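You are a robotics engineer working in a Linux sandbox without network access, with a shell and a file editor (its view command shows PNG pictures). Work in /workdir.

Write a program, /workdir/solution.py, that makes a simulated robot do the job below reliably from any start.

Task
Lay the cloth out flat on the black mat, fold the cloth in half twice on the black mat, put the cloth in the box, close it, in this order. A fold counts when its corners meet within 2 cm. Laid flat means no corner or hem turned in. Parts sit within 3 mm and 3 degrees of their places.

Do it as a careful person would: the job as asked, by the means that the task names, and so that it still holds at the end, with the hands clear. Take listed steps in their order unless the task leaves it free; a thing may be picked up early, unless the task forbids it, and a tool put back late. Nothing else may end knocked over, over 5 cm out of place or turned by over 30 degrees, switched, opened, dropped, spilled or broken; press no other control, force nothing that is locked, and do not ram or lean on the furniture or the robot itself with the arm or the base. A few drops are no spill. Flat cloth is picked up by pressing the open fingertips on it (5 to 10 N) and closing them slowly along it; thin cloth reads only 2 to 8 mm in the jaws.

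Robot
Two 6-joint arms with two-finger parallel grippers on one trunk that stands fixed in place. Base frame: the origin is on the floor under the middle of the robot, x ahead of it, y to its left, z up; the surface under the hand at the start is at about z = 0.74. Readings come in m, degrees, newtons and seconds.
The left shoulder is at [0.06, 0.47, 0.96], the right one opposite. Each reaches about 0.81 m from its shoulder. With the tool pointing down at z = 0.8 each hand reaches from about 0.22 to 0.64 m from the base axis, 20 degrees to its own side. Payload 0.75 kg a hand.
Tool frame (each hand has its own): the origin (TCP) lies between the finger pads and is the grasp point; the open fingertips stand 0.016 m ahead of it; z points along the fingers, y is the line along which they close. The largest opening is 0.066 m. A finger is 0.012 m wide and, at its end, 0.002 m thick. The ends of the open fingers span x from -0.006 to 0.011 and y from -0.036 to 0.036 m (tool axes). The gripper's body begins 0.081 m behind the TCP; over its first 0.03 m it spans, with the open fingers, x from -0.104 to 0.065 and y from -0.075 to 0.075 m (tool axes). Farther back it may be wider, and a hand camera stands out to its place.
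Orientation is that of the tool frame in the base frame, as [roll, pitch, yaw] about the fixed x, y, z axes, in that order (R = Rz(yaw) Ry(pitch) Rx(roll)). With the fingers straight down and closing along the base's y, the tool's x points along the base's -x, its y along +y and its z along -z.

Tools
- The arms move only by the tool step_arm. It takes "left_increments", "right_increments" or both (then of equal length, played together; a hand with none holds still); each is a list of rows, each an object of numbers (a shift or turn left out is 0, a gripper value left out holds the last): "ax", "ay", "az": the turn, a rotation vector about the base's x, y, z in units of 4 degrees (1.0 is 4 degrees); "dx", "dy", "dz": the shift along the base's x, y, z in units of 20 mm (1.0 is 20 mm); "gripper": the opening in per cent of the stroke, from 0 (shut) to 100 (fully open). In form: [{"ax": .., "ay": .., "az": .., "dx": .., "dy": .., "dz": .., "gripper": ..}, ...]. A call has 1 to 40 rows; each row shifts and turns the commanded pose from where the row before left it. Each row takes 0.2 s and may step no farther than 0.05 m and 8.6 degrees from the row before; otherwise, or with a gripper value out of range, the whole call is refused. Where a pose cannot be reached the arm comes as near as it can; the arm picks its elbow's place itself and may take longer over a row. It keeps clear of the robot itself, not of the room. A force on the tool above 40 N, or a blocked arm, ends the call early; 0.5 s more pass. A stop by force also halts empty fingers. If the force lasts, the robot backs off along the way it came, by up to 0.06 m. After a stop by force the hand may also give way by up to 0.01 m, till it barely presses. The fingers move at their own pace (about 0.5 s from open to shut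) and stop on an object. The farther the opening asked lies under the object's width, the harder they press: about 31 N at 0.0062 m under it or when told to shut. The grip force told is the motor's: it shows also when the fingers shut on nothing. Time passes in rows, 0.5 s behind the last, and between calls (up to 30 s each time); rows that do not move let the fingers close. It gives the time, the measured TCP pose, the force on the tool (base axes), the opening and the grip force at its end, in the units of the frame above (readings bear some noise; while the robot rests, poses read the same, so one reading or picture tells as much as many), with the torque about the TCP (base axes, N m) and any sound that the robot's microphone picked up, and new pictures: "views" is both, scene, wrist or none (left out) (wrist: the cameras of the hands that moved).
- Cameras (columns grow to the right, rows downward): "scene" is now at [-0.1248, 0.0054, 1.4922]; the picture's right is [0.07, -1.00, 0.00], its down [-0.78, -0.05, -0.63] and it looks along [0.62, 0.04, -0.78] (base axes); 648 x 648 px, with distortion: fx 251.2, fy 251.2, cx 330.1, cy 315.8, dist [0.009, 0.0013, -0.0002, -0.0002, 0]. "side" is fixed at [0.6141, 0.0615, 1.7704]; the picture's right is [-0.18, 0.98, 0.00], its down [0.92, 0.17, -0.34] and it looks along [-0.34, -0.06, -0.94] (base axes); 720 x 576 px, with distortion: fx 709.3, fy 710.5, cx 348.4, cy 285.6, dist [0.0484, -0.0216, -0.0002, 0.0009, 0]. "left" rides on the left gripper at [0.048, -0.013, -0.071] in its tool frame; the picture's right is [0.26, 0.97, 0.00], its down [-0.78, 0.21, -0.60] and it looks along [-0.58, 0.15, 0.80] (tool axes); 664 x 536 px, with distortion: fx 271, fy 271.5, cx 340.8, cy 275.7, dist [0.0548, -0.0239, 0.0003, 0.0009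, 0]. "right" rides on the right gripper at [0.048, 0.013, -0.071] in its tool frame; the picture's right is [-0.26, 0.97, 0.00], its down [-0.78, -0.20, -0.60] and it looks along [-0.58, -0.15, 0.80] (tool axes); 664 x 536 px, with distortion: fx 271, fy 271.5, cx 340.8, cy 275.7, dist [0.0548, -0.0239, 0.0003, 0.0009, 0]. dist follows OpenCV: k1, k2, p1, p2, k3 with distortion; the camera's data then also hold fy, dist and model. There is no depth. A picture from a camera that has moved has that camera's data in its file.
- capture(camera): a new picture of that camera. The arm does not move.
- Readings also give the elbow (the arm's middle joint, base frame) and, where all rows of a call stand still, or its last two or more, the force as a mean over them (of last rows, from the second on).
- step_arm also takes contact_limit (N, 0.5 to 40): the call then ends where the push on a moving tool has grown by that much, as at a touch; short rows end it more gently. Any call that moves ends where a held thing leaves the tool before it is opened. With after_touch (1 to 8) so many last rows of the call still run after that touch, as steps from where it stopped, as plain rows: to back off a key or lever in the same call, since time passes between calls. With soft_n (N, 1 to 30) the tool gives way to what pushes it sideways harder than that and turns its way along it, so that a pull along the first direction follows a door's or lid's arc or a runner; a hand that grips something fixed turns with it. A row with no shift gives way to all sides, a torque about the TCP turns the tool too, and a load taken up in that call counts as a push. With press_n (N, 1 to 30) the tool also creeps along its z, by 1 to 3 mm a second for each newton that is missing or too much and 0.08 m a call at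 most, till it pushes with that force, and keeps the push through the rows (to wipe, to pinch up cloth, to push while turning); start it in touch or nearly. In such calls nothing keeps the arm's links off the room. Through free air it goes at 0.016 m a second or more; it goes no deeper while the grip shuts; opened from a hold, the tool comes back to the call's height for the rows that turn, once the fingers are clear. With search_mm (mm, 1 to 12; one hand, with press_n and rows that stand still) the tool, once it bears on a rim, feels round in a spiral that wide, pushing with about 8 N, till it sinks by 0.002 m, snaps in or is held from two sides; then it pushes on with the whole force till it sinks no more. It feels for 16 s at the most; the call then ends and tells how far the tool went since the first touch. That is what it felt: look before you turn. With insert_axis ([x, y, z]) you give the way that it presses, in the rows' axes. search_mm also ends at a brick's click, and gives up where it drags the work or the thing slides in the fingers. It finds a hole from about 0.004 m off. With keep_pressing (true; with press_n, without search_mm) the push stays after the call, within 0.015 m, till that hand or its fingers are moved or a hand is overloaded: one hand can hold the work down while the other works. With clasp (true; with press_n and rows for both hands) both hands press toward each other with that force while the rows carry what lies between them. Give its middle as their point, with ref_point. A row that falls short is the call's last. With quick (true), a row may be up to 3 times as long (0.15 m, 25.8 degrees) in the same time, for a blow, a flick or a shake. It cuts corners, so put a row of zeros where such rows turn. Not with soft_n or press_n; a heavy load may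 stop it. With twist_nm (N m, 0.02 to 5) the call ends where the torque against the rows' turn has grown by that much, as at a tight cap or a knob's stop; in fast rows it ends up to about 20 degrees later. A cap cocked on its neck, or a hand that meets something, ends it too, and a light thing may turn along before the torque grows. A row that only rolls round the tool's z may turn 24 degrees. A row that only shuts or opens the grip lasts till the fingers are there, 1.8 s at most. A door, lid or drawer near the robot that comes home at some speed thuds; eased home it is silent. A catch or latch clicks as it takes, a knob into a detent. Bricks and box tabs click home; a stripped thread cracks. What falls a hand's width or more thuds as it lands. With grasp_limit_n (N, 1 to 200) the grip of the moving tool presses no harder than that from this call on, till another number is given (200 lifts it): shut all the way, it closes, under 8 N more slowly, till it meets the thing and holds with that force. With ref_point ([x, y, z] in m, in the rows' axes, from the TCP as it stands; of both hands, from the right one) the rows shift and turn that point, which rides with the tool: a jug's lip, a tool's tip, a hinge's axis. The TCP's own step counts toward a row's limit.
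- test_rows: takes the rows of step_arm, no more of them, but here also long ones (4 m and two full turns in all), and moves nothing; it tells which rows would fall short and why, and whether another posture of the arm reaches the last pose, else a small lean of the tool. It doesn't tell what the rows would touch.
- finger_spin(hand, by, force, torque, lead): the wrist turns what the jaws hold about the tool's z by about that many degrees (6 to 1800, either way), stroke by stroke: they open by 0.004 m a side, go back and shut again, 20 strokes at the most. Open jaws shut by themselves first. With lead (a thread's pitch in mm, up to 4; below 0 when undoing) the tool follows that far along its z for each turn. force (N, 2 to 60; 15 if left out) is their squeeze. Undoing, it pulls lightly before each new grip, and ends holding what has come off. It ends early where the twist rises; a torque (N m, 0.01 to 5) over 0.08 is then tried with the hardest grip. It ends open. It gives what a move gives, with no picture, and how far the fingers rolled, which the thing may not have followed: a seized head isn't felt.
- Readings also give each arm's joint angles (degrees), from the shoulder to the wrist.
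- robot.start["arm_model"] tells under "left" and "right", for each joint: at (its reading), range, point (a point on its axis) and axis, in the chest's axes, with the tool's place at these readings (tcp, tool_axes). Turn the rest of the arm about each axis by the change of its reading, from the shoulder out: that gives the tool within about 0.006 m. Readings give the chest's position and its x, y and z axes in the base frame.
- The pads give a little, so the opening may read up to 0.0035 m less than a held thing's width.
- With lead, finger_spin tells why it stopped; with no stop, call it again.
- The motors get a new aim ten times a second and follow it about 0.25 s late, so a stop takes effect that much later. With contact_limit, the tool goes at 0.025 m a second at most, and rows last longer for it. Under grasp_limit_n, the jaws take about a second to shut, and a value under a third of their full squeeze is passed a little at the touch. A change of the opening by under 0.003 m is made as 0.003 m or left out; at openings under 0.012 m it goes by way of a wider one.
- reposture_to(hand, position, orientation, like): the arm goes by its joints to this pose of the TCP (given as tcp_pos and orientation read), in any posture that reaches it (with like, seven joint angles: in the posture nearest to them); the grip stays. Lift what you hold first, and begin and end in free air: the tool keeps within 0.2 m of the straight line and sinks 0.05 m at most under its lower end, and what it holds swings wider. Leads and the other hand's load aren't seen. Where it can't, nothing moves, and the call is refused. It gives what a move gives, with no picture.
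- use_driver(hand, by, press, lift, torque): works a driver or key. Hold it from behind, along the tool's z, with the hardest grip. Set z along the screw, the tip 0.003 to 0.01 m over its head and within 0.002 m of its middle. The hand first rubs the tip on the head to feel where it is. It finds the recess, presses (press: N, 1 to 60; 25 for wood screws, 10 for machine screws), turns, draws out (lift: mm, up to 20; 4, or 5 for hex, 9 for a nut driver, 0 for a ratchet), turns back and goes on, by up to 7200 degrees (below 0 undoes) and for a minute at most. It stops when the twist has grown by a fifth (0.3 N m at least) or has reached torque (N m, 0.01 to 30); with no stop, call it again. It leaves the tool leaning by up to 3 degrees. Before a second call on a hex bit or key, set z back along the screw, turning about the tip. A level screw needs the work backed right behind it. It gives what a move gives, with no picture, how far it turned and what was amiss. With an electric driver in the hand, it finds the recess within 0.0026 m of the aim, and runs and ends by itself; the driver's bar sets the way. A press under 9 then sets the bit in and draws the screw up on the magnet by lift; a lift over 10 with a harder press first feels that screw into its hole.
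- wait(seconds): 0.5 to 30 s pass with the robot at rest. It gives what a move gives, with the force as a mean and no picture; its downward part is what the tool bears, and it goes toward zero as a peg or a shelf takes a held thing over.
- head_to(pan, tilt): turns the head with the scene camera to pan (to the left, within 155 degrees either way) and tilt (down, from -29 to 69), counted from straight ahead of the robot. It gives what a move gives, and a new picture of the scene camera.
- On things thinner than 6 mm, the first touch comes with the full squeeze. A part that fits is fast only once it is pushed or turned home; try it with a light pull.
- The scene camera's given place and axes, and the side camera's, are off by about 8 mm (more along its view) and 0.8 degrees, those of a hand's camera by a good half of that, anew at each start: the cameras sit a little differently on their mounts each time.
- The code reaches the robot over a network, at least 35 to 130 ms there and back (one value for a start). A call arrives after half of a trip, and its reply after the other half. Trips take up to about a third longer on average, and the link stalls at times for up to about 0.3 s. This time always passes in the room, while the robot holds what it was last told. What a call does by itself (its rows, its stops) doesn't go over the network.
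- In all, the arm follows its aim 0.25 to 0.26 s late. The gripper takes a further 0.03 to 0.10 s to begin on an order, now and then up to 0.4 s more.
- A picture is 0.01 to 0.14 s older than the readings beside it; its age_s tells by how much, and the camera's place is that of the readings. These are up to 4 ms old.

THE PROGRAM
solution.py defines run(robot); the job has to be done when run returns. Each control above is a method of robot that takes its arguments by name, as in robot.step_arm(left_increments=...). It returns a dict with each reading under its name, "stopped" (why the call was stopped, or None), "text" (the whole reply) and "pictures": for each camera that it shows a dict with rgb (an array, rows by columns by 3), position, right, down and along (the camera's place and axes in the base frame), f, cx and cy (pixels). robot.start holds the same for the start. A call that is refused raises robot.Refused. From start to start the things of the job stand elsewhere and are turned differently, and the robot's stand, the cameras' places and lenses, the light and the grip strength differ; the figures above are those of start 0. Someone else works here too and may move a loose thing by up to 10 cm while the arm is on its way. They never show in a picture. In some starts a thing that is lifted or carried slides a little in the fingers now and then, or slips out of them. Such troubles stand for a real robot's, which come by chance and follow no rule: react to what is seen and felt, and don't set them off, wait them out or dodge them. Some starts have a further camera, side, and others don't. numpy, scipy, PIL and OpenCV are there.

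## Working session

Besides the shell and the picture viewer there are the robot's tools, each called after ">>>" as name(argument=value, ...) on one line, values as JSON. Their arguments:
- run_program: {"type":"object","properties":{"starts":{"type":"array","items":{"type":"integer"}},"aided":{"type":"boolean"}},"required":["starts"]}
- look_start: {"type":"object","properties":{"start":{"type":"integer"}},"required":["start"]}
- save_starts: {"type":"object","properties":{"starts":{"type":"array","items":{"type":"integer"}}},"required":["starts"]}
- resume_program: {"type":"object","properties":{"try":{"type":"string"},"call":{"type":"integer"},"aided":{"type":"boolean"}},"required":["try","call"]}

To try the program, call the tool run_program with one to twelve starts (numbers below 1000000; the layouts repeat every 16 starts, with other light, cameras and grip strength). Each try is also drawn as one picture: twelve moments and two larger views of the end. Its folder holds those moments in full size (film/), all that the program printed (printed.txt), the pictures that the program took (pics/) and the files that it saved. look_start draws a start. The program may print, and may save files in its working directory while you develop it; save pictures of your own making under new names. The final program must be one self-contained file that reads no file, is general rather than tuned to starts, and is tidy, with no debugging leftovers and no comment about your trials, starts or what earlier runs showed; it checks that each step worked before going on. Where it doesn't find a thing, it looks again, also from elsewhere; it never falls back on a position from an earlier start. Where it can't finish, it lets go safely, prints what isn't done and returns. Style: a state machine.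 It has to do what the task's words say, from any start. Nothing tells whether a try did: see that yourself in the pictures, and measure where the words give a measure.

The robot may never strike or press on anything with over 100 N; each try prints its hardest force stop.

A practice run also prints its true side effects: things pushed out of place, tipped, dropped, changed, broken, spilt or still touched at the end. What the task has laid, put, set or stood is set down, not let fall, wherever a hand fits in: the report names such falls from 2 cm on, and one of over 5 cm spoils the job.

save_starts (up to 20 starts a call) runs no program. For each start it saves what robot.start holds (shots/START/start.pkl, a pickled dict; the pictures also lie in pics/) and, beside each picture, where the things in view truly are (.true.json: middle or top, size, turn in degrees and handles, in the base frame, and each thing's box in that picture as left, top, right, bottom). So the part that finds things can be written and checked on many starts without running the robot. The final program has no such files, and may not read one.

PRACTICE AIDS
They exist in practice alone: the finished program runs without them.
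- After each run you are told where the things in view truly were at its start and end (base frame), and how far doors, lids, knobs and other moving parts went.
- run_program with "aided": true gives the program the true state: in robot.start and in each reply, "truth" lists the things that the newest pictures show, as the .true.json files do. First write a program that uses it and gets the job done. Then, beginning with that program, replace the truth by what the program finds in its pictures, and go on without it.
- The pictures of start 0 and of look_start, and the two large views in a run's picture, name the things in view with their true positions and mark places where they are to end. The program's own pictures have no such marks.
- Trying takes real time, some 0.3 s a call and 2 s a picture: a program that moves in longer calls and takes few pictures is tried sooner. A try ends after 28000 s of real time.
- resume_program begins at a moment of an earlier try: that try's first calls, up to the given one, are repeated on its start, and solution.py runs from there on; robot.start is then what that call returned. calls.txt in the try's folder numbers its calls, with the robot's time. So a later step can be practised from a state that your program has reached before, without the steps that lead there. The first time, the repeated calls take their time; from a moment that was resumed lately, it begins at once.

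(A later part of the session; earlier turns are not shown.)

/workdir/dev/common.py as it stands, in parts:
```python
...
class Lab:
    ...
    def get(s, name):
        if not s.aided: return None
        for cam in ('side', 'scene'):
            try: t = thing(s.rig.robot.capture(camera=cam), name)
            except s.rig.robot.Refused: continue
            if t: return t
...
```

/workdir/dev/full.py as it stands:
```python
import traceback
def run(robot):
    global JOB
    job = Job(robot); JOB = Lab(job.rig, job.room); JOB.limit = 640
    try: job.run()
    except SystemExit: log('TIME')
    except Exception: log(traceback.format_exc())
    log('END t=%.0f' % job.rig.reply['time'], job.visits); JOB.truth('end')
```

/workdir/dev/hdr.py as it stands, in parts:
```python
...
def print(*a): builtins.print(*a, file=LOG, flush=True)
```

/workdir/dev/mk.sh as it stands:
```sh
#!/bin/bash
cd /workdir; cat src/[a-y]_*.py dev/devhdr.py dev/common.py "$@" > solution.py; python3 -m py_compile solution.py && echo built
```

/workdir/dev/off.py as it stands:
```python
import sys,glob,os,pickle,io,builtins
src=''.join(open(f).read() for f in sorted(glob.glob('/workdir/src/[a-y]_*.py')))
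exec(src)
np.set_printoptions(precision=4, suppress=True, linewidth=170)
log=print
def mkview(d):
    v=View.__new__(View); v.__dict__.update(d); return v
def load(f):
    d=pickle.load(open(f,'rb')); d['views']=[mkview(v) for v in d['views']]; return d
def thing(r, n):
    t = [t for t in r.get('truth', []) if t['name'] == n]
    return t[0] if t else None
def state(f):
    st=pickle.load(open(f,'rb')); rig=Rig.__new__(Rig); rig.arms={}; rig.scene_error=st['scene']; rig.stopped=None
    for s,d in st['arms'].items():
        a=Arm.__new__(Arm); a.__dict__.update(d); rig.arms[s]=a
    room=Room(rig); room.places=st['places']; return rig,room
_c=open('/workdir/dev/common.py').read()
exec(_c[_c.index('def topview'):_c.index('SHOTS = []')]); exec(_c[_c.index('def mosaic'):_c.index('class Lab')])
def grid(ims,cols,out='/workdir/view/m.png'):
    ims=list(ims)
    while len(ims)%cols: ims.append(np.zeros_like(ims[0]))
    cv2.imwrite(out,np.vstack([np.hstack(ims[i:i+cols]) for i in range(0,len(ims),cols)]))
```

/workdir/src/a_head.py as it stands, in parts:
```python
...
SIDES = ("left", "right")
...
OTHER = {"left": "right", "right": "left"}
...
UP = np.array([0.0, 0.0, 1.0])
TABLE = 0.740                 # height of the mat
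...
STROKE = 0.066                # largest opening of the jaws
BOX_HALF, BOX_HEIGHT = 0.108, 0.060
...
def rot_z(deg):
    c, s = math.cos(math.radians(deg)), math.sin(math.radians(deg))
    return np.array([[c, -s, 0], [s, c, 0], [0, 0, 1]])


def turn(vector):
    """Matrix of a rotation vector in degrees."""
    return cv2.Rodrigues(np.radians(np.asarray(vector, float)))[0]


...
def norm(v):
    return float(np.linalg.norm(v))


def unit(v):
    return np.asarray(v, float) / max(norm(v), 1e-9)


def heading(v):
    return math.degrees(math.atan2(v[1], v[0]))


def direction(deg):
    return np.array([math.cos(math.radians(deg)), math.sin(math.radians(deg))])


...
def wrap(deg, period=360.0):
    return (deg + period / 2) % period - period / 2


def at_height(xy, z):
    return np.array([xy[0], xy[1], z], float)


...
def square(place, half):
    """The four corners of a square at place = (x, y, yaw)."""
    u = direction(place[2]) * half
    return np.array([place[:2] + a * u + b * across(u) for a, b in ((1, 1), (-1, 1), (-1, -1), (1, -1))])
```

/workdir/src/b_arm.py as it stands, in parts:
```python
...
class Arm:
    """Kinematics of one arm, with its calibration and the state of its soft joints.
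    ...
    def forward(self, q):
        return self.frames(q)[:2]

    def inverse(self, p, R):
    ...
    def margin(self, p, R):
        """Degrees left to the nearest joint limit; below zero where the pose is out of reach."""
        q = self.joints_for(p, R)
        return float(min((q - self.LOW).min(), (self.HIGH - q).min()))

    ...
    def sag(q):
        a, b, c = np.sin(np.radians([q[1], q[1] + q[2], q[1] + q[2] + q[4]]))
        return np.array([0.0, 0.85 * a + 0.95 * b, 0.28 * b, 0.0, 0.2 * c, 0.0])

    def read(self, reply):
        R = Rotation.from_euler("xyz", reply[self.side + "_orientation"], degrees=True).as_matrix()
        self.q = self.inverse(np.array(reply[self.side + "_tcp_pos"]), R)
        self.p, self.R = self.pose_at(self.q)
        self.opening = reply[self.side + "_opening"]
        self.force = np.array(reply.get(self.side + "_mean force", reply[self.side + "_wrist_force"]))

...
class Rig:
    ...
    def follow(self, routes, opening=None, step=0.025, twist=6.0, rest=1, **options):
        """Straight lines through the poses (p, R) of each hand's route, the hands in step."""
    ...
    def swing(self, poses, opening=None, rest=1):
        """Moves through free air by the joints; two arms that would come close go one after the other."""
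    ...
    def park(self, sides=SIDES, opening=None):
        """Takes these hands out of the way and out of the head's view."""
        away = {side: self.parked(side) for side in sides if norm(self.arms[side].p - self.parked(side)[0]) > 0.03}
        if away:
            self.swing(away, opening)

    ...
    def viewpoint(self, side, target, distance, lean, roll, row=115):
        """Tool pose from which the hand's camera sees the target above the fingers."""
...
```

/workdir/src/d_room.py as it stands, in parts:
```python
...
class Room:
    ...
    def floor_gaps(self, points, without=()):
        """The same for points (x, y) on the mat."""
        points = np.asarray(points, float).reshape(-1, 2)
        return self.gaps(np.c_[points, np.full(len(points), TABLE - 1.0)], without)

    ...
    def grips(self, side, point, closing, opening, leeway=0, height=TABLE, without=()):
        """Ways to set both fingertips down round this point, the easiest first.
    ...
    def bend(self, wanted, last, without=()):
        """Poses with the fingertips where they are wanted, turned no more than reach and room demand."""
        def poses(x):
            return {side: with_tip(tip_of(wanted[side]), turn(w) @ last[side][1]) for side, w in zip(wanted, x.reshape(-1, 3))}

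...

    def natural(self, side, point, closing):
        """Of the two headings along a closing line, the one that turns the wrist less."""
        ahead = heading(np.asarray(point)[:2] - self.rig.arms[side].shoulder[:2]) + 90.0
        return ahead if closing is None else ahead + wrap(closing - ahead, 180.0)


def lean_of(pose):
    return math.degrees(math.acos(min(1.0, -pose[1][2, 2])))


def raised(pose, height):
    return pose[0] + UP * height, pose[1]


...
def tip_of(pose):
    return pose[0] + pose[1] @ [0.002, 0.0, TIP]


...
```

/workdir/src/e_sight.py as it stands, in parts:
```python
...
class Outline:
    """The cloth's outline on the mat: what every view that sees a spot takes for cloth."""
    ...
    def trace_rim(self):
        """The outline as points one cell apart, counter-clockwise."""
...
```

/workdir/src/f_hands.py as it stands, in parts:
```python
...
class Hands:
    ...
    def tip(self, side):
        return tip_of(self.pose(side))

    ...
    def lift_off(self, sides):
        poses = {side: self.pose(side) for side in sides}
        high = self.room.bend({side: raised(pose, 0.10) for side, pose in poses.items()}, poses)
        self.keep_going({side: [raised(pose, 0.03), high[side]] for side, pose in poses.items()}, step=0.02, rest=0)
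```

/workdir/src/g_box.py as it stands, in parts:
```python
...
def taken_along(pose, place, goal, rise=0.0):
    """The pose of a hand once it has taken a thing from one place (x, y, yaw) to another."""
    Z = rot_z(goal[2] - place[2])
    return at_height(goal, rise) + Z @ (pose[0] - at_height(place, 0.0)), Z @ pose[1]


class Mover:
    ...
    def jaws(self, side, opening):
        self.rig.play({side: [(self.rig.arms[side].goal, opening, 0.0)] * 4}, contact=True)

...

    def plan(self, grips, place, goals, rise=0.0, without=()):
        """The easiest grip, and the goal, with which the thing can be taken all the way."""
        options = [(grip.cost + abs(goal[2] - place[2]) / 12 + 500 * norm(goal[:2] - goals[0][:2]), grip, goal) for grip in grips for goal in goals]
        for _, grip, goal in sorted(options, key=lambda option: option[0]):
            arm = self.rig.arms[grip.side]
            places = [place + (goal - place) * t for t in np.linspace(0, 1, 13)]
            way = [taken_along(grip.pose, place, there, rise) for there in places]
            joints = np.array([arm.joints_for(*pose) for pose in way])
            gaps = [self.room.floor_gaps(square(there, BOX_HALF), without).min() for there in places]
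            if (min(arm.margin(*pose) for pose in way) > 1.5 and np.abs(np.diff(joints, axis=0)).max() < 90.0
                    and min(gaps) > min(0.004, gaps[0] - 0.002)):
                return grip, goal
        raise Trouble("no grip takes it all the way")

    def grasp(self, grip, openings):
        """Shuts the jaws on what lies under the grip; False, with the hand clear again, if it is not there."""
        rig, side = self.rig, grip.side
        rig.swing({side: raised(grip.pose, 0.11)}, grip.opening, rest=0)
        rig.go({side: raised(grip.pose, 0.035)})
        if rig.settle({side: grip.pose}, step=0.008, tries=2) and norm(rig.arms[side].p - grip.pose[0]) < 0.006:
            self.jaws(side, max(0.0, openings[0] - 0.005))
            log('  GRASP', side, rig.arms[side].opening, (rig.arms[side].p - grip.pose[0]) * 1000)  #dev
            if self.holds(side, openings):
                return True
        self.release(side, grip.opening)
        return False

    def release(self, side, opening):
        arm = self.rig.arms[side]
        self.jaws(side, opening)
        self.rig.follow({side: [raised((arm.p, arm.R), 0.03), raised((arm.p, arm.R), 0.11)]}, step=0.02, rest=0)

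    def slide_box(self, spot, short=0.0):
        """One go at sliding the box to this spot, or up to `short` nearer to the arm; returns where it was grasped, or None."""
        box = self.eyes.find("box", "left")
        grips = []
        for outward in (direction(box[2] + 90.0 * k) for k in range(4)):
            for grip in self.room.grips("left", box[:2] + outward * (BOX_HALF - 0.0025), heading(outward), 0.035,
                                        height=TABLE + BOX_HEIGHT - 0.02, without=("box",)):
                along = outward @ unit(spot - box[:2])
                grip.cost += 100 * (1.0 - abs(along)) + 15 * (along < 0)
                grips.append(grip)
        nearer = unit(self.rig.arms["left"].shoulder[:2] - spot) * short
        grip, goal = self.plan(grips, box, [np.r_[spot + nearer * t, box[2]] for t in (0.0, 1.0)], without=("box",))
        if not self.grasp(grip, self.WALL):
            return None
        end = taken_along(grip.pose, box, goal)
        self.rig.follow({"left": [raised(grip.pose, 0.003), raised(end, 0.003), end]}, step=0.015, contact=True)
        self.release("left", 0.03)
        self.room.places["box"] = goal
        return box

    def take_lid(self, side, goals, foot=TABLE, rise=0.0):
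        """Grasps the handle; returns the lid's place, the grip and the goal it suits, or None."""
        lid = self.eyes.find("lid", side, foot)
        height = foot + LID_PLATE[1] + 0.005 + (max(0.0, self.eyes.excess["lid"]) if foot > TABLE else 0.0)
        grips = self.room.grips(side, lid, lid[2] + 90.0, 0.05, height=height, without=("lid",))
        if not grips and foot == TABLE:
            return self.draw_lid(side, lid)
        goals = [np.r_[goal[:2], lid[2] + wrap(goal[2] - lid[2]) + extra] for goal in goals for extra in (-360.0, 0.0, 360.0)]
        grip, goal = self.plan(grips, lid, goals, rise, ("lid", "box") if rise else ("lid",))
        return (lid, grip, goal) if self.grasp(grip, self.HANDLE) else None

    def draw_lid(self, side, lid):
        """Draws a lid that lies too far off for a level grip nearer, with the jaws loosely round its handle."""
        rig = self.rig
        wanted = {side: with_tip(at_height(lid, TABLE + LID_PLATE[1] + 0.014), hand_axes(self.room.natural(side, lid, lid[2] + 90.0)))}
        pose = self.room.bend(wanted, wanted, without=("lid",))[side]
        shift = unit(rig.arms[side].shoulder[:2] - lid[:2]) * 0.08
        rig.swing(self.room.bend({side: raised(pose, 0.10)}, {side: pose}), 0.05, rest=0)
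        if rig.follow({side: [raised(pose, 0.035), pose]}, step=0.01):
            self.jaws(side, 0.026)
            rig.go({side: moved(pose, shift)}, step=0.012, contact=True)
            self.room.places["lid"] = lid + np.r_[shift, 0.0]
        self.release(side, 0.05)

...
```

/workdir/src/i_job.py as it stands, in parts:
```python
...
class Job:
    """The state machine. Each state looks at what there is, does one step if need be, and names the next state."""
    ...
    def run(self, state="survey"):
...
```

```bash
cd /workdir; cat > dev/mock.py <<'E'
"""Kinematic smoke test of the state machine on the saved layouts."""
import sys,json,traceback
exec(open('/workdir/dev/off.py').read())
V=len(sys.argv)>2
log=(lambda *a: print(*a)) if V else (lambda *a: None)
def trace_call(*a): pass
def corner_report(*a): pass
class Any:
    def __getattr__(s,n): return lambda *a,**k: None
    def enter(s,job,state): SEQ.append(state); W.state=state; log('==',state)
JOB=Any()
class Fake:
    class Refused(Exception): pass
    def __init__(s,n):
        s.start=pickle.load(open('/workdir/shots/%d/start.pkl'%n,'rb')); s.arms={k:Arm(k,s.start) for k in SIDES}
        s.cmd={k:a.forward(a.aim) for k,a in s.arms.items()}; s.open={k:0.066 for k in SIDES}; s.t=0; s.grip={}; s.held={}
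        t=json.load(open(sorted(glob.glob('/workdir/shots/%d/pics/*scene.true.json'%n))[0])); t=t if isinstance(t,list) else t['things']
        s.places={k:np.r_[x['centre'][:2],x['yaw']] for x in t for k,nm in(('lid','box lid'),('box','cloth box')) if x['name']==nm}
        s.foot=TABLE; s.stage=0; s.pose={}
    def step_arm(s,**kw):
        r={'stopped':None,'text':''}
        for k in SIDES:
            rows=kw.get(k+'_increments',[]); assert len(rows)<=40; s.t+=0.1*len(rows)+0.3; a=s.arms[k]; g=None
            p,R=s.cmd[k]
            for row in rows:
                d=np.array([row.get(x,0) for x in('dx','dy','dz')])*0.02; w=np.array([row.get(x,0) for x in('ax','ay','az')])*4
                assert norm(d)<=0.05 and norm(w)<=8.6
                p,R=p+d,turn(w)@R; g=row.get('gripper',g)
            s.cmd[k]=p,R; q=a.inverse(p,R); q=q+a.sag(q)-(a.BAND+a.LOADED*np.abs(a.sag(q)))*JOBJ.rig.arms[k].slack
            if a.margin(p,R)<-1.5 and rows: print('   margin',k,W.state,a.margin(p,R))
            p,R=a.forward(q); tip=tip_of((p,R)); floor=TABLE+0.002
            if tip[2]<floor: p=p+UP*(floor-tip[2])
            if g is not None:
                g=g*STROKE/100
                if g>0.02: s.held.pop(k,None); s.open[k]=g
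                elif k not in s.held:
                    l,b=s.places['lid'],s.places['box']; s.open[k]=g
                    if norm(tip[:2]-l[:2])<0.012 and tip[2]<s.foot+0.04: s.held[k]=('lid',l.copy(),p,R,s.foot); s.open[k]=0.0175
                    elif abs(norm(tip[:2]-b[:2])-0.1055)<0.008 and 0.77<tip[2]<0.80: s.held[k]=('box',b.copy(),p,R,0); s.open[k]=0.0028
                    elif tip[2]<0.75 and g==0: s.held[k]=None; s.open[k]=0.003
            if s.held.get(k):
                kind,pl,p0,R0,f=s.held[k]; Z=R@R0.T; c=p+Z@(at_height(pl,p0[2])-p0); s.places[kind]=np.r_[c[:2],pl[2]+heading(Z[:,0])]
                if kind=='lid': s.foot=f+p[2]-p0[2]
            r[k+'_tcp_pos']=p; r[k+'_orientation']=Rotation.from_matrix(R).as_euler('xyz',degrees=True); r[k+'_opening']=s.open[k]; r[k+'_wrist_force']=[0,0,0]
        r['time']=s.t; return r
def rect(c,h,yaw):
    o=Outline.__new__(Outline); cells=np.indices(o.SHAPE).reshape(2,-1).T; d=(o.ORIGIN+cells*o.CELL-c)@rot_z(yaw)[:2,:2]
    o.mask=(np.abs(d)<h).all(1).reshape(o.SHAPE); o.area=o.mask.sum()*o.CELL**2; o.points=o.ORIGIN+np.argwhere(o.mask)*o.CELL; o.middle=o.points.mean(0); o.rim=o.trace_rim(); return o
class FakeEyes(Eyes):
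    def survey(s): s.room.places={k:v.copy() for k,v in W.places.items()}
    def glance(s): s.rig.park(opening=0.0); s.survey()
    def find(s,kind,side,foot=TABLE):
        s.rig.park([OTHER[side]]); n=0
        for d,r in ((0.33,40.0),(0.30,-30.0)):
            v=s.viewpoint(side,at_height(W.places[kind],foot+0.02),d,r)
            if v: s.rig.swing({side:v}); n+=1
        if n<2: print('   views',kind,side,n)
        s.excess[kind]=0.0 if kind=='box' or SEQ.count('check_closed')!=1 else 0.005; s.room.places[kind]=W.places[kind].copy(); return W.places[kind].copy()
    def lid_on_box(s): s.glance(); return W.foot>0.77
    def contents(s):
        b=W.places['box']; n=sum(s.viewpoint('left',at_height(b,TABLE+0.03),0.42,r) is not None for r in (40,-40))
        if n<2: print('   contents views',n)
        return b[:2]+np.mgrid[-0.05:0.05:0.003,-0.05:0.05:0.003].reshape(2,-1).T, 0.001*(SEQ.count('check_stowed')==1)
    def cloth(s):
        s.glance(); y=rnd.normal(0,3)
        if W.state=='spread': return rect([0.42,0],[0.1,0.13],20) if SEQ.count('spread')<2 else rect([0.42,0],[0.1575,0.1575],y)
        if W.state=='check_strip': return rect([0.365,-0.02],[0.079,0.1575],y)
        return rect([0.365,-0.02],[0.079,0.079+0.007*(SEQ.count('check_packet')==1)],y)
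for n in eval(sys.argv[1]):
    W=Fake(n); SEQ=[]; rnd=np.random.default_rng(n); home=W.places['box'].copy(); JOBJ=job=Job(W)
    job.eyes=job.mover.eyes=job.spreader.eyes=FakeEyes(job.rig,job.room)
    print('start',n)
    try: job.run()
    except Exception: traceback.print_exc()
    print('   t=%.0f'%W.t,'box off %.0f'%(1000*norm(W.places['box'][:2]-home[:2])),{k:v for k,v in job.visits.items() if v>1})
E
time python3 dev/mock.py "range(16)" 2>&1 | cut -c1-200 | grep -v "^The cloth"
```

```text
start 0
   margin left close -3.2613781104338777
   margin left check_closed -4.591236695431805
   margin left close -3.278691490422812
   t=448 box off 0 {'clear': 3, 'spread': 2, 'check_packet': 2, 'check_stowed': 2, 'return_box': 2, 'fetch_lid': 3, 'close': 2, 'check_closed': 3}
start 1
   margin left close -3.2494058030643806
   margin left check_closed -4.580360189202535
   margin left close -3.268575425517813
   t=446 box off 0 {'clear': 3, 'spread': 2, 'check_packet': 2, 'check_stowed': 2, 'return_box': 2, 'fetch_lid': 3, 'close': 2, 'check_closed': 3}
start 2
   margin left close -3.4864597481718
   margin left close -3.506448617394401
   t=447 box off 0 {'clear': 3, 'spread': 2, 'check_packet': 2, 'check_stowed': 2, 'return_box': 2, 'fetch_lid': 3, 'close': 2, 'check_closed': 3}
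start 3
   margin left close -3.229871903011979
   margin left check_closed -4.554100757558414
   margin left close -3.2469534139662137
   t=446 box off 0 {'clear': 3, 'spread': 2, 'check_packet': 2, 'check_stowed': 2, 'return_box': 2, 'fetch_lid': 3, 'close': 2, 'check_closed': 3}
start 4
   margin left close -3.2450314678887615
   margin left check_closed -4.566462386196445
   margin left close -3.257375251612199
   t=421 box off 0 {'clear': 2, 'spread': 2, 'check_packet': 2, 'check_stowed': 2, 'fetch_lid': 3, 'close': 2, 'check_closed': 3}
start 5
   margin left return_box -19.368885211615783
   margin left close -3.1600833120981946
   margin left close -3.1778653285658613
   t=451 box off 0 {'clear': 3, 'spread': 2, 'check_packet': 2, 'check_stowed': 2, 'return_box': 2, 'fetch_lid': 3, 'close': 2, 'check_closed': 3}
start 6
   margin left close -3.1992009458435433
   margin left close -3.2169807046195373
   t=448 box off 0 {'clear': 3, 'spread': 2, 'check_packet': 2, 'check_stowed': 2, 'return_box': 2, 'fetch_lid': 3, 'close': 2, 'check_closed': 3}
start 7
   margin left close -3.285765265635124
   margin left check_closed -4.611667343313339
   margin left close -3.2986391447383134
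   t=448 box off 0 {'clear': 3, 'spread': 2, 'check_packet': 2, 'check_stowed': 2, 'return_box': 2, 'fetch_lid': 3, 'close': 2, 'check_closed': 3}
start 8
   margin left close -3.038350304915543
   margin left check_closed -4.341868396378034
   margin left close -3.050565196767515
   t=421 box off 0 {'clear': 2, 'spread': 2, 'check_packet': 2, 'check_stowed': 2, 'fetch_lid': 3, 'close': 2, 'check_closed': 3}
start 9
Trouble at 'clear': no grip takes it all the way
Trouble at 'clear': no grip takes it all the way
Trouble at 'clear': no grip takes it all the way
Trouble at 'clear': no grip takes it all the way
Trouble at 'clear': no grip takes it all the way
Trouble at 'clear': no grip takes it all the way
Trouble at 'clear': no grip takes it all the way
Trouble at 'clear': no grip takes it all the way
Trouble at 'clear': no grip takes it all the way
Trouble at 'clear': no grip takes it all the way
Trouble at 'clear': no grip takes it all the way
Trouble at 'clear': no grip takes it all the way
Trouble at 'clear': no grip takes it all the way
Trouble at 'clear': no grip takes it all the way
Trouble at 'clear': no grip takes it all the way
Gave up at 'clear'. Not done: lay the cloth out flat, fold it once, fold it a second time, put it in the box, close the box.
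   t=92 box off 0 {'clear': 17}
start 10
Trouble at 'return_box': no grip takes it all the way
Trouble at 'return_box': no grip takes it all the way
Trouble at 'return_box': no grip takes it all the way
Trouble at 'return_box': no grip takes it all the way
Trouble at 'return_box': no grip takes it all the way
Trouble at 'return_box': no grip takes it all the way
Gave up at 'return_box'. Not done: close the box.
   t=381 box off 211 {'clear': 3, 'spread': 2, 'check_packet': 2, 'check_stowed': 2, 'return_box': 7}
start 11
   margin left close -3.4307352598944725
   margin left check_closed -4.769683611676102
   margin left close -3.4422617494406893
   t=444 box off 0 {'clear': 3, 'spread': 2, 'check_packet': 2, 'check_stowed': 2, 'return_box': 2, 'fetch_lid': 3, 'close': 2, 'check_closed': 3}
start 12
   margin left close -3.3449529400730817
   margin left check_closed -4.680248392344376
   margin left close -3.364578913819585
   t=447 box off 0 {'clear': 3, 'spread': 2, 'check_packet': 2, 'check_stowed': 2, 'return_box': 2, 'fetch_lid': 3, 'close': 2, 'check_closed': 3}
start 13
Gave up at 'clear'. Not done: lay the cloth out flat, fold it once, fold it a second time, put it in the box, close the box.
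   t=209 box off 0 {'clear': 17}
start 14
Trouble at 'clear': no grip takes it all the way
Trouble at 'clear': no grip takes it all the way
Trouble at 'clear': no grip takes it all the way
Trouble at 'clear': no grip takes it all the way
Trouble at 'clear': no grip takes it all the way
Trouble at 'clear': no grip takes it all the way
Trouble at 'clear': no grip takes it all the way
Trouble at 'clear': no grip takes it all the way
Trouble at 'clear': no grip takes it all the way
Trouble at 'clear': no grip takes it all the way
Trouble at 'clear': no grip takes it all the way
Trouble at 'clear': no grip takes it all the way
Trouble at 'clear': no grip takes it all the way
Trouble at 'clear': no grip takes it all the way
Trouble at 'clear': no grip takes it all the way
Gave up at 'clear'. Not done: lay the cloth out flat, fold it once, fold it a second time, put it in the box, close the box.
   t=93 box off 0 {'clear': 17}
start 15
   margin left return_box -4.16585748483258
   margin left close -3.1766622380422724
   margin left check_closed -4.500801201858069
   margin left close -3.1965497129613887
   t=448 box off 0 {'clear': 3, 'spread': 2, 'check_packet': 2, 'check_stowed': 2, 'return_box': 2, 'fetch_lid': 3, 'close': 2, 'check_closed': 3}
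real	1m52.027s
user	1m50.873s
sys	0m0.417s
```

```bash
cd /workdir; cat > dev/t_box.py <<'E'
import sys; sys.argv=['x','[]']
exec(open('/workdir/dev/mock.py').read())
for n,back in ((9,0),(14,0),(10,0),(10,1),(9,1),(14,1),(5,1)):
    W=Fake(n); job=Job(W); room=job.room; room.places=dict(W.places); box=W.places['box']; spot=Job.BOX_ASIDE
    if back: spot,box=box[:2],np.r_[spot,box[2]]
    print(n,back,box,spot,'gaps',[round(1000*room.floor_gaps(square(np.r_[box[:2]+(spot-box[:2])*t,box[2]],BOX_HALF),('box','lid')).min()) for t in np.linspace(0,1,9)])
    for k in range(4):
        o=direction(box[2]+90*k); g=room.grips("left", box[:2] + o * (BOX_HALF - 0.0025), heading(o), 0.035,height=TABLE + BOX_HEIGHT - 0.02, without=("box",))
        m=[(round(lean_of(x.pose)),round(min(job.rig.arms['left'].margin(*taken_along(x.pose,box,np.r_[box[:2]+(spot-box[:2])*t,box[2]])) for t in np.linspace(0,1,9)))) for x in g]
        print('   wall',round(heading(o)),'along %.2f'%(o@unit(spot-box[:2])),sorted(m,key=lambda x:-x[1])[:3])
    if not back:
        lid=W.places['lid']
        for k in range(4):
            goal=np.r_[Job.LID_ASIDE,lid[2]+wrap(90*k-lid[2])]
            print('   lid',lid,goal,[round(1000*room.floor_gaps(square(lid+(goal-lid)*t,BOX_HALF),('lid',)).min()) for t in np.linspace(0,1,9)])
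E
python3 dev/t_box.py
```

```text
9 0 [  0.535   0.232 -21.   ] [0.41 0.39] gaps [36, 16, -3, 12, 28, 44, 59, 75, 70]
   wall -21 along -0.86 []
   wall 69 along 0.51 [(6, 23), (12, 20), (18, 13)]
   wall 159 along 0.86 [(36, 31), (30, 29), (42, 29)]
   wall -111 along -0.51 [(6, 19), (0, 15), (12, 15)]
   lid [ 0.549 -0.302 18.   ] [ 0.36 -0.47  0.  ] [135, 161, 188, 181, 161, 141, 121, 101, 82]
   lid [ 0.549 -0.302 18.   ] [ 0.36 -0.47 90.  ] [135, 149, 167, 155, 134, 116, 101, 90, 82]
   lid [ 0.549 -0.302 18.   ] [  0.36  -0.47 180.  ] [135, 143, 170, 181, 161, 114, 85, 75, 82]
   lid [ 0.549 -0.302 18.   ] [  0.36  -0.47 -90.  ] [135, 178, 195, 167, 134, 109, 92, 83, 82]
14 0 [   0.548    0.22  -100.   ] [0.41 0.39] gaps [22, 1, 1, 19, 36, 53, 70, 88, 85]
   wall -100 along -0.66 [(12, 15), (12, 15), (6, 10)]
   wall -10 along -0.76 []
   wall 80 along 0.66 [(6, 24), (12, 16), (18, 8)]
   wall 170 along 0.76 [(42, 25), (24, 24), (24, 24)]
   lid [  0.342  -0.361 -68.   ] [ 0.36 -0.47  0.  ] [31, 26, 25, 26, 31, 39, 51, 65, 82]
   lid [  0.342  -0.361 -68.   ] [ 0.36 -0.47 90.  ] [31, 22, 30, 56, 54, 35, 33, 50, 82]
   lid [  0.342  -0.361 -68.   ] [   0.36   -0.47 -180.  ] [31, 52, 58, 40, 31, 31, 39, 57, 82]
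   lid [  0.342  -0.361 -68.   ] [  0.36  -0.47 -90.  ] [31, 37, 42, 48, 54, 61, 68, 75, 82]
10 0 [  0.569   0.252 179.   ] [0.41 0.39] gaps [-28, -19, 1, 21, 41, 61, 80, 100, 100]
   wall 179 along 0.77 [(18, 26), (18, 26), (12, 24)]
   wall -91 along -0.64 [(18, 14), (18, 14), (12, 12)]
   wall -1 along -0.77 []
   wall 89 along 0.64 [(6, 23), (12, 14), (18, 5)]
   lid [  0.537  -0.27  130.   ] [ 0.36 -0.47  0.  ] [131, 163, 202, 177, 135, 104, 85, 78, 82]
   lid [  0.537  -0.27  130.   ] [ 0.36 -0.47 90.  ] [131, 155, 175, 157, 140, 124, 109, 95, 82]
   lid [  0.537  -0.27  130.   ] [  0.36  -0.47 180.  ] [131, 152, 171, 152, 135, 119, 105, 93, 82]
   lid [  0.537  -0.27  130.   ] [  0.36  -0.47 270.  ] [131, 156, 190, 188, 140, 105, 84, 77, 82]
10 1 [  0.41   0.39 179.  ] [0.569 0.252] gaps [100, 100, 80, 61, 41, 21, 1, -19, -28]
   wall 179 along -0.77 [(18, 26), (18, 26), (12, 24)]
   wall -91 along 0.64 [(18, 14), (18, 14), (12, 12)]
   wall -1 along 0.77 [(0, -20), (0, -20), (6, -20)]
   wall 89 along -0.64 [(6, 23), (0, 21), (6, 16)]
9 1 [  0.41   0.39 -21.  ] [0.535 0.232] gaps [70, 75, 59, 44, 28, 12, -3, 16, 36]
   wall -21 along 0.86 [(0, -20), (0, -20), (6, -20)]
   wall 69 along -0.51 [(6, 23), (12, 20), (0, 19)]
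   wall 159 along -0.86 [(24, 27), (18, 25), (18, 24)]
   wall -111 along 0.51 [(6, 19), (0, 15), (12, 15)]
14 1 [   0.41    0.39 -100.  ] [0.548 0.22 ] gaps [85, 88, 70, 53, 36, 19, 1, 1, 22]
   wall -100 along 0.66 [(12, 15), (12, 15), (6, 10)]
   wall -10 along 0.76 [(0, -20), (0, -20), (6, -20)]
   wall 80 along -0.66 [(6, 24), (0, 20), (12, 16)]
   wall 170 along -0.76 [(24, 24), (24, 24), (36, 24)]
5 1 [ 0.41  0.39 47.  ] [0.509 0.263] gaps [57, 65, 53, 40, 28, 21, 30, 46, 62]
   wall 47 along -0.16 [(12, 25), (18, 23), (18, 23)]
   wall 137 along -0.99 [(18, 35), (12, 31), (6, 28)]
   wall -133 along 0.16 [(0, 28), (6, 26), (12, 22)]
   wall -43 along 0.99 [(18, 6), (18, 6), (24, 6)]
```

```bash
cd /workdir; python3 - <<'P'
def sub(f, a, b, n=1):
    s=open(f).read(); assert a in s, (f, a[:60]); open(f,'w').write(s.replace(a,b,n))
f='src/g_box.py'
sub(f,'''    def plan(self, grips, place, goals, rise=0.0, without=()):
        """The easiest grip, and the goal, with which the thing can be taken all the way."""''','''    def plan(self, grips, place, goals, rise=0.0, fits=lambda way: True):
        """The easiest grip, and the goal, with which the thing can be taken all the way."""''')
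sub(f,'''            gaps = [self.room.floor_gaps(square(there, BOX_HALF), without).min() for there in places]
            if (min(arm.margin(*pose) for pose in way) > 1.5 and np.abs(np.diff(joints, axis=0)).max() < 90.0
                    and min(gaps) > min(0.004, gaps[0] - 0.002)):
''','''            if min(arm.margin(*pose) for pose in way) > 1.5 and np.abs(np.diff(joints, axis=0)).max() < 90.0 and fits(places):
''')
sub(f,''', without=("box",))
        if not self.grasp''',''')
        if not self.grasp''')
sub(f,'''        grip, goal = self.plan(grips, lid, goals, rise, ("lid", "box") if rise else ("lid",))
''','''
        def fits(way):
            gaps = [self.room.floor_gaps(square(there, BOX_HALF), ("lid", "box") if rise else ("lid",)).min() for there in way]
            return min(gaps) > min(0.004, gaps[0] - 0.002)

        grip, goal = self.plan(grips, lid, goals, rise, fits)
''')
sub(f,'''        rig.swing({side: raised(grip.pose, 0.11)}, grip.opening, rest=0)
''','''        rig.swing(self.room.above({side: grip.pose}), grip.opening, rest=0)
''')
sub(f,'''        arm = self.rig.arms[side]
        self.jaws(side, opening)
        self.rig.follow({side: [raised((arm.p, arm.R), 0.03), raised((arm.p, arm.R), 0.11)]}, step=0.02, rest=0)
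''','''        self.jaws(side, opening)
        pose = self.rig.arms[side].p, self.rig.arms[side].R
        self.rig.follow({side: [raised(pose, 0.03), self.room.above({side: pose})[side]]}, step=0.02, rest=0)
''')
sub(f,'rig.swing(self.room.bend({side: raised(pose, 0.10)}, {side: pose}), 0.05, rest=0)','rig.swing(self.room.above({side: pose}), 0.05, rest=0)')
sub('src/f_hands.py','high = self.room.bend({side: raised(pose, 0.10) for side, pose in poses.items()}, poses)','high = self.room.above(poses)')
sub('src/d_room.py','''    def natural(''','''    def above(self, poses):
        """Free poses a hand's width over these."""
        return self.bend({side: raised(pose, 0.105) for side, pose in poses.items()}, poses)

    def natural(''')
sub('dev/mock.py',"if g>0.02: s.held","if abs(g-0.026)<1e-6 and norm(tip[:2]-s.places['lid'][:2])<0.012: s.held[k]=('lid',s.places['lid'].copy(),p,R,s.foot)\n                elif g>0.02: s.held")
P
time python3 dev/mock.py "(0,5,9,10,13,14,15)" 2>&1 | cut -c1-200 | grep -v "^The cloth" | uniq -c
```

```text
      1 start 0
      1    t=448 box off 0 {'clear': 3, 'spread': 2, 'check_packet': 2, 'check_stowed': 2, 'return_box': 2, 'fetch_lid': 3, 'close': 2, 'check_closed': 3}
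      1 start 5
      1    t=450 box off 0 {'clear': 3, 'spread': 2, 'check_packet': 2, 'check_stowed': 2, 'return_box': 2, 'fetch_lid': 3, 'close': 2, 'check_closed': 3}
      1 start 9
      1    t=452 box off 0 {'clear': 3, 'spread': 2, 'check_packet': 2, 'check_stowed': 2, 'return_box': 2, 'fetch_lid': 3, 'close': 2, 'check_closed': 3}
      1 start 10
      6 Trouble at 'close': no grip takes it all the way
      1 Gave up at 'close'. Not done: close the box.
      1    t=445 box off 0 {'clear': 3, 'spread': 2, 'check_packet': 2, 'check_stowed': 2, 'return_box': 2, 'fetch_lid': 8, 'close': 7, 'check_closed': 6}
      1 start 13
      1    t=462 box off 0 {'clear': 4, 'spread': 2, 'check_packet': 2, 'check_stowed': 2, 'return_box': 2, 'fetch_lid': 3, 'close': 2, 'check_closed': 3}
      1 start 14
      1    t=453 box off 0 {'clear': 3, 'spread': 2, 'check_packet': 2, 'check_stowed': 2, 'return_box': 2, 'fetch_lid': 3, 'close': 2, 'check_closed': 3}
      1 start 15
      1    t=448 box off 0 {'clear': 3, 'spread': 2, 'check_packet': 2, 'check_stowed': 2, 'return_box': 2, 'fetch_lid': 3, 'close': 2, 'check_closed': 3}
real	0m47.216s
user	0m47.183s
sys	0m0.203s
```

```bash
cd /workdir; cat > dev/t_box.py <<'E'
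import sys; sys.argv=['x','[]']
exec(open('/workdir/dev/mock.py').read())
for n in (10,14):
  W=Fake(n); job=Job(W); room=job.room; room.places=dict(W.places); box=W.places['box']; arm=job.rig.arms['left']
  for lid in (np.r_[Job.HAND_OVER,90.],):
    room.places['lid']=lid
    grips=room.grips('left',lid,lid[2]+90,0.05,height=TABLE+0.019,without=('lid',))
    for g in grips:
        out=[]
        for k in range(4):
            goal=np.r_[box[:2],lid[2]+wrap(box[2]+90*k-lid[2])]
            way=[lid+(goal-lid)*t for t in np.linspace(0,1,13)]
            m=[arm.margin(*taken_along(g.pose,lid,p,0.06)) for p in way]
            out.append((round(goal[2]-lid[2]),round(min(m)),int(np.argmin(m)),round(1000*min(room.floor_gaps(square(p,BOX_HALF),('lid','box')).min() for p in way))))
        print(n,round(g.closing),round(lean_of(g.pose)),out)
E
python3 dev/t_box.py
```

```text
10 0 0 [(89, 6, 0, -28), (179, 6, 0, -28), (-91, 6, 0, -28), (-1, 6, 0, -28)]
10 0 6 [(89, 15, 0, -28), (179, 15, 0, -28), (-91, 6, 12, -28), (-1, 15, 0, -28)]
10 180 0 [(89, -14, 6, -28), (179, -14, 2, -28), (-91, 9, 0, -28), (-1, 9, 0, -28)]
10 0 12 [(89, 20, 0, -28), (179, 13, 12, -28), (-91, -1, 12, -28), (-1, 20, 0, -28)]
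10 180 6 [(89, -14, 6, -28), (179, -14, 2, -28), (-91, 11, 12, -28), (-1, 12, 0, -28)]
10 0 18 [(89, 23, 0, -28), (179, 9, 12, -28), (-91, -20, 12, -28), (-1, 22, 12, -28)]
10 180 12 [(89, -14, 6, -28), (179, -13, 2, -28), (-91, -6, 12, -28), (-1, 14, 0, -28)]
10 0 24 [(89, 21, 7, -28), (179, 2, 12, -28), (-91, -20, 11, -28), (-1, 23, 12, -28)]
10 180 18 [(89, -14, 6, -28), (179, -13, 2, -28), (-91, -20, 11, -28), (-1, 18, 0, -28)]
10 0 30 [(89, 11, 7, -28), (179, -11, 12, -28), (-91, -20, 10, -28), (-1, 23, 12, -28)]
10 180 24 [(89, -14, 6, -28), (179, -13, 2, -28), (-91, -20, 10, -28), (-1, 23, 12, -28)]
10 0 36 [(89, 1, 6, -28), (179, -20, 12, -28), (-91, -20, 9, -28), (-1, 20, 0, -28)]
10 180 30 [(89, -13, 6, -28), (179, -17, 12, -28), (-91, -20, 10, -28), (-1, 23, 12, -28)]
10 0 42 [(89, -9, 6, -28), (179, -20, 12, -28), (-91, -20, 9, -28), (-1, 15, 0, -28)]
10 180 36 [(89, -11, 6, -28), (179, -20, 12, -28), (-91, -20, 9, -28), (-1, 19, 0, -28)]
10 180 42 [(89, -9, 6, -28), (179, -20, 12, -28), (-91, -20, 9, -28), (-1, 15, 0, -28)]
14 0 0 [(170, 6, 0, 22), (-100, 2, 12, 22), (-10, 6, 0, 22), (80, 6, 0, 22)]
14 0 6 [(170, 15, 0, 22), (-100, 1, 12, 22), (-10, 15, 0, 22), (80, 15, 0, 22)]
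14 180 0 [(170, -13, 2, 22), (-100, 9, 0, 22), (-10, 9, 0, 22), (80, -15, 7, 22)]
14 0 12 [(170, 15, 12, 22), (-100, 1, 12, 22), (-10, 20, 0, 22), (80, 20, 0, 22)]
14 180 6 [(170, -13, 2, 22), (-100, 12, 0, 22), (-10, 12, 0, 22), (80, -15, 7, 22)]
14 0 18 [(170, 12, 12, 22), (-100, -20, 12, 22), (-10, 22, 12, 22), (80, 23, 0, 22)]
14 180 12 [(170, -12, 2, 22), (-100, -1, 12, 22), (-10, 14, 0, 22), (80, -15, 7, 22)]
14 0 24 [(170, 9, 12, 22), (-100, -20, 10, 22), (-10, 22, 12, 22), (80, 21, 7, 22)]
14 180 18 [(170, -12, 2, 22), (-100, -20, 11, 22), (-10, 18, 0, 22), (80, -15, 7, 22)]
14 0 30 [(170, 5, 12, 22), (-100, -20, 9, 22), (-10, 22, 12, 22), (80, 11, 7, 22)]
14 180 24 [(170, -11, 2, 22), (-100, -20, 10, 22), (-10, 22, 12, 22), (80, -15, 7, 22)]
14 0 36 [(170, -2, 12, 22), (-100, -20, 9, 22), (-10, 20, 0, 22), (80, 1, 7, 22)]
14 180 30 [(170, -9, 2, 22), (-100, -20, 9, 22), (-10, 22, 12, 22), (80, -15, 7, 22)]
14 0 42 [(170, -20, 12, 22), (-100, -20, 8, 22), (-10, 15, 0, 22), (80, -9, 7, 22)]
14 180 36 [(170, -6, 2, 22), (-100, -20, 9, 22), (-10, 19, 0, 22), (80, -14, 7, 22)]
14 180 42 [(170, -20, 12, 22), (-100, -20, 8, 22), (-10, 15, 0, 22), (80, -9, 7, 22)]
```

```bash
cd /workdir; sed -i 's/return min(gaps) > min(0.004, gaps\[0\] - 0.002)/return min(gaps) > min(0.006, gaps[0], gaps[-1]) - 0.002/' src/g_box.py; python3 dev/mock.py "(10,)" 2>&1 | cut -c1-200 | uniq -c; dev/mk.sh dev/full.py
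```

```text
      1 start 10
      1 The cloth lies folded in the box, and the box is closed.
      1    t=457 box off 0 {'clear': 3, 'spread': 2, 'check_packet': 2, 'check_stowed': 2, 'return_box': 2, 'fetch_lid': 3, 'close': 2, 'check_closed': 3}
built
```

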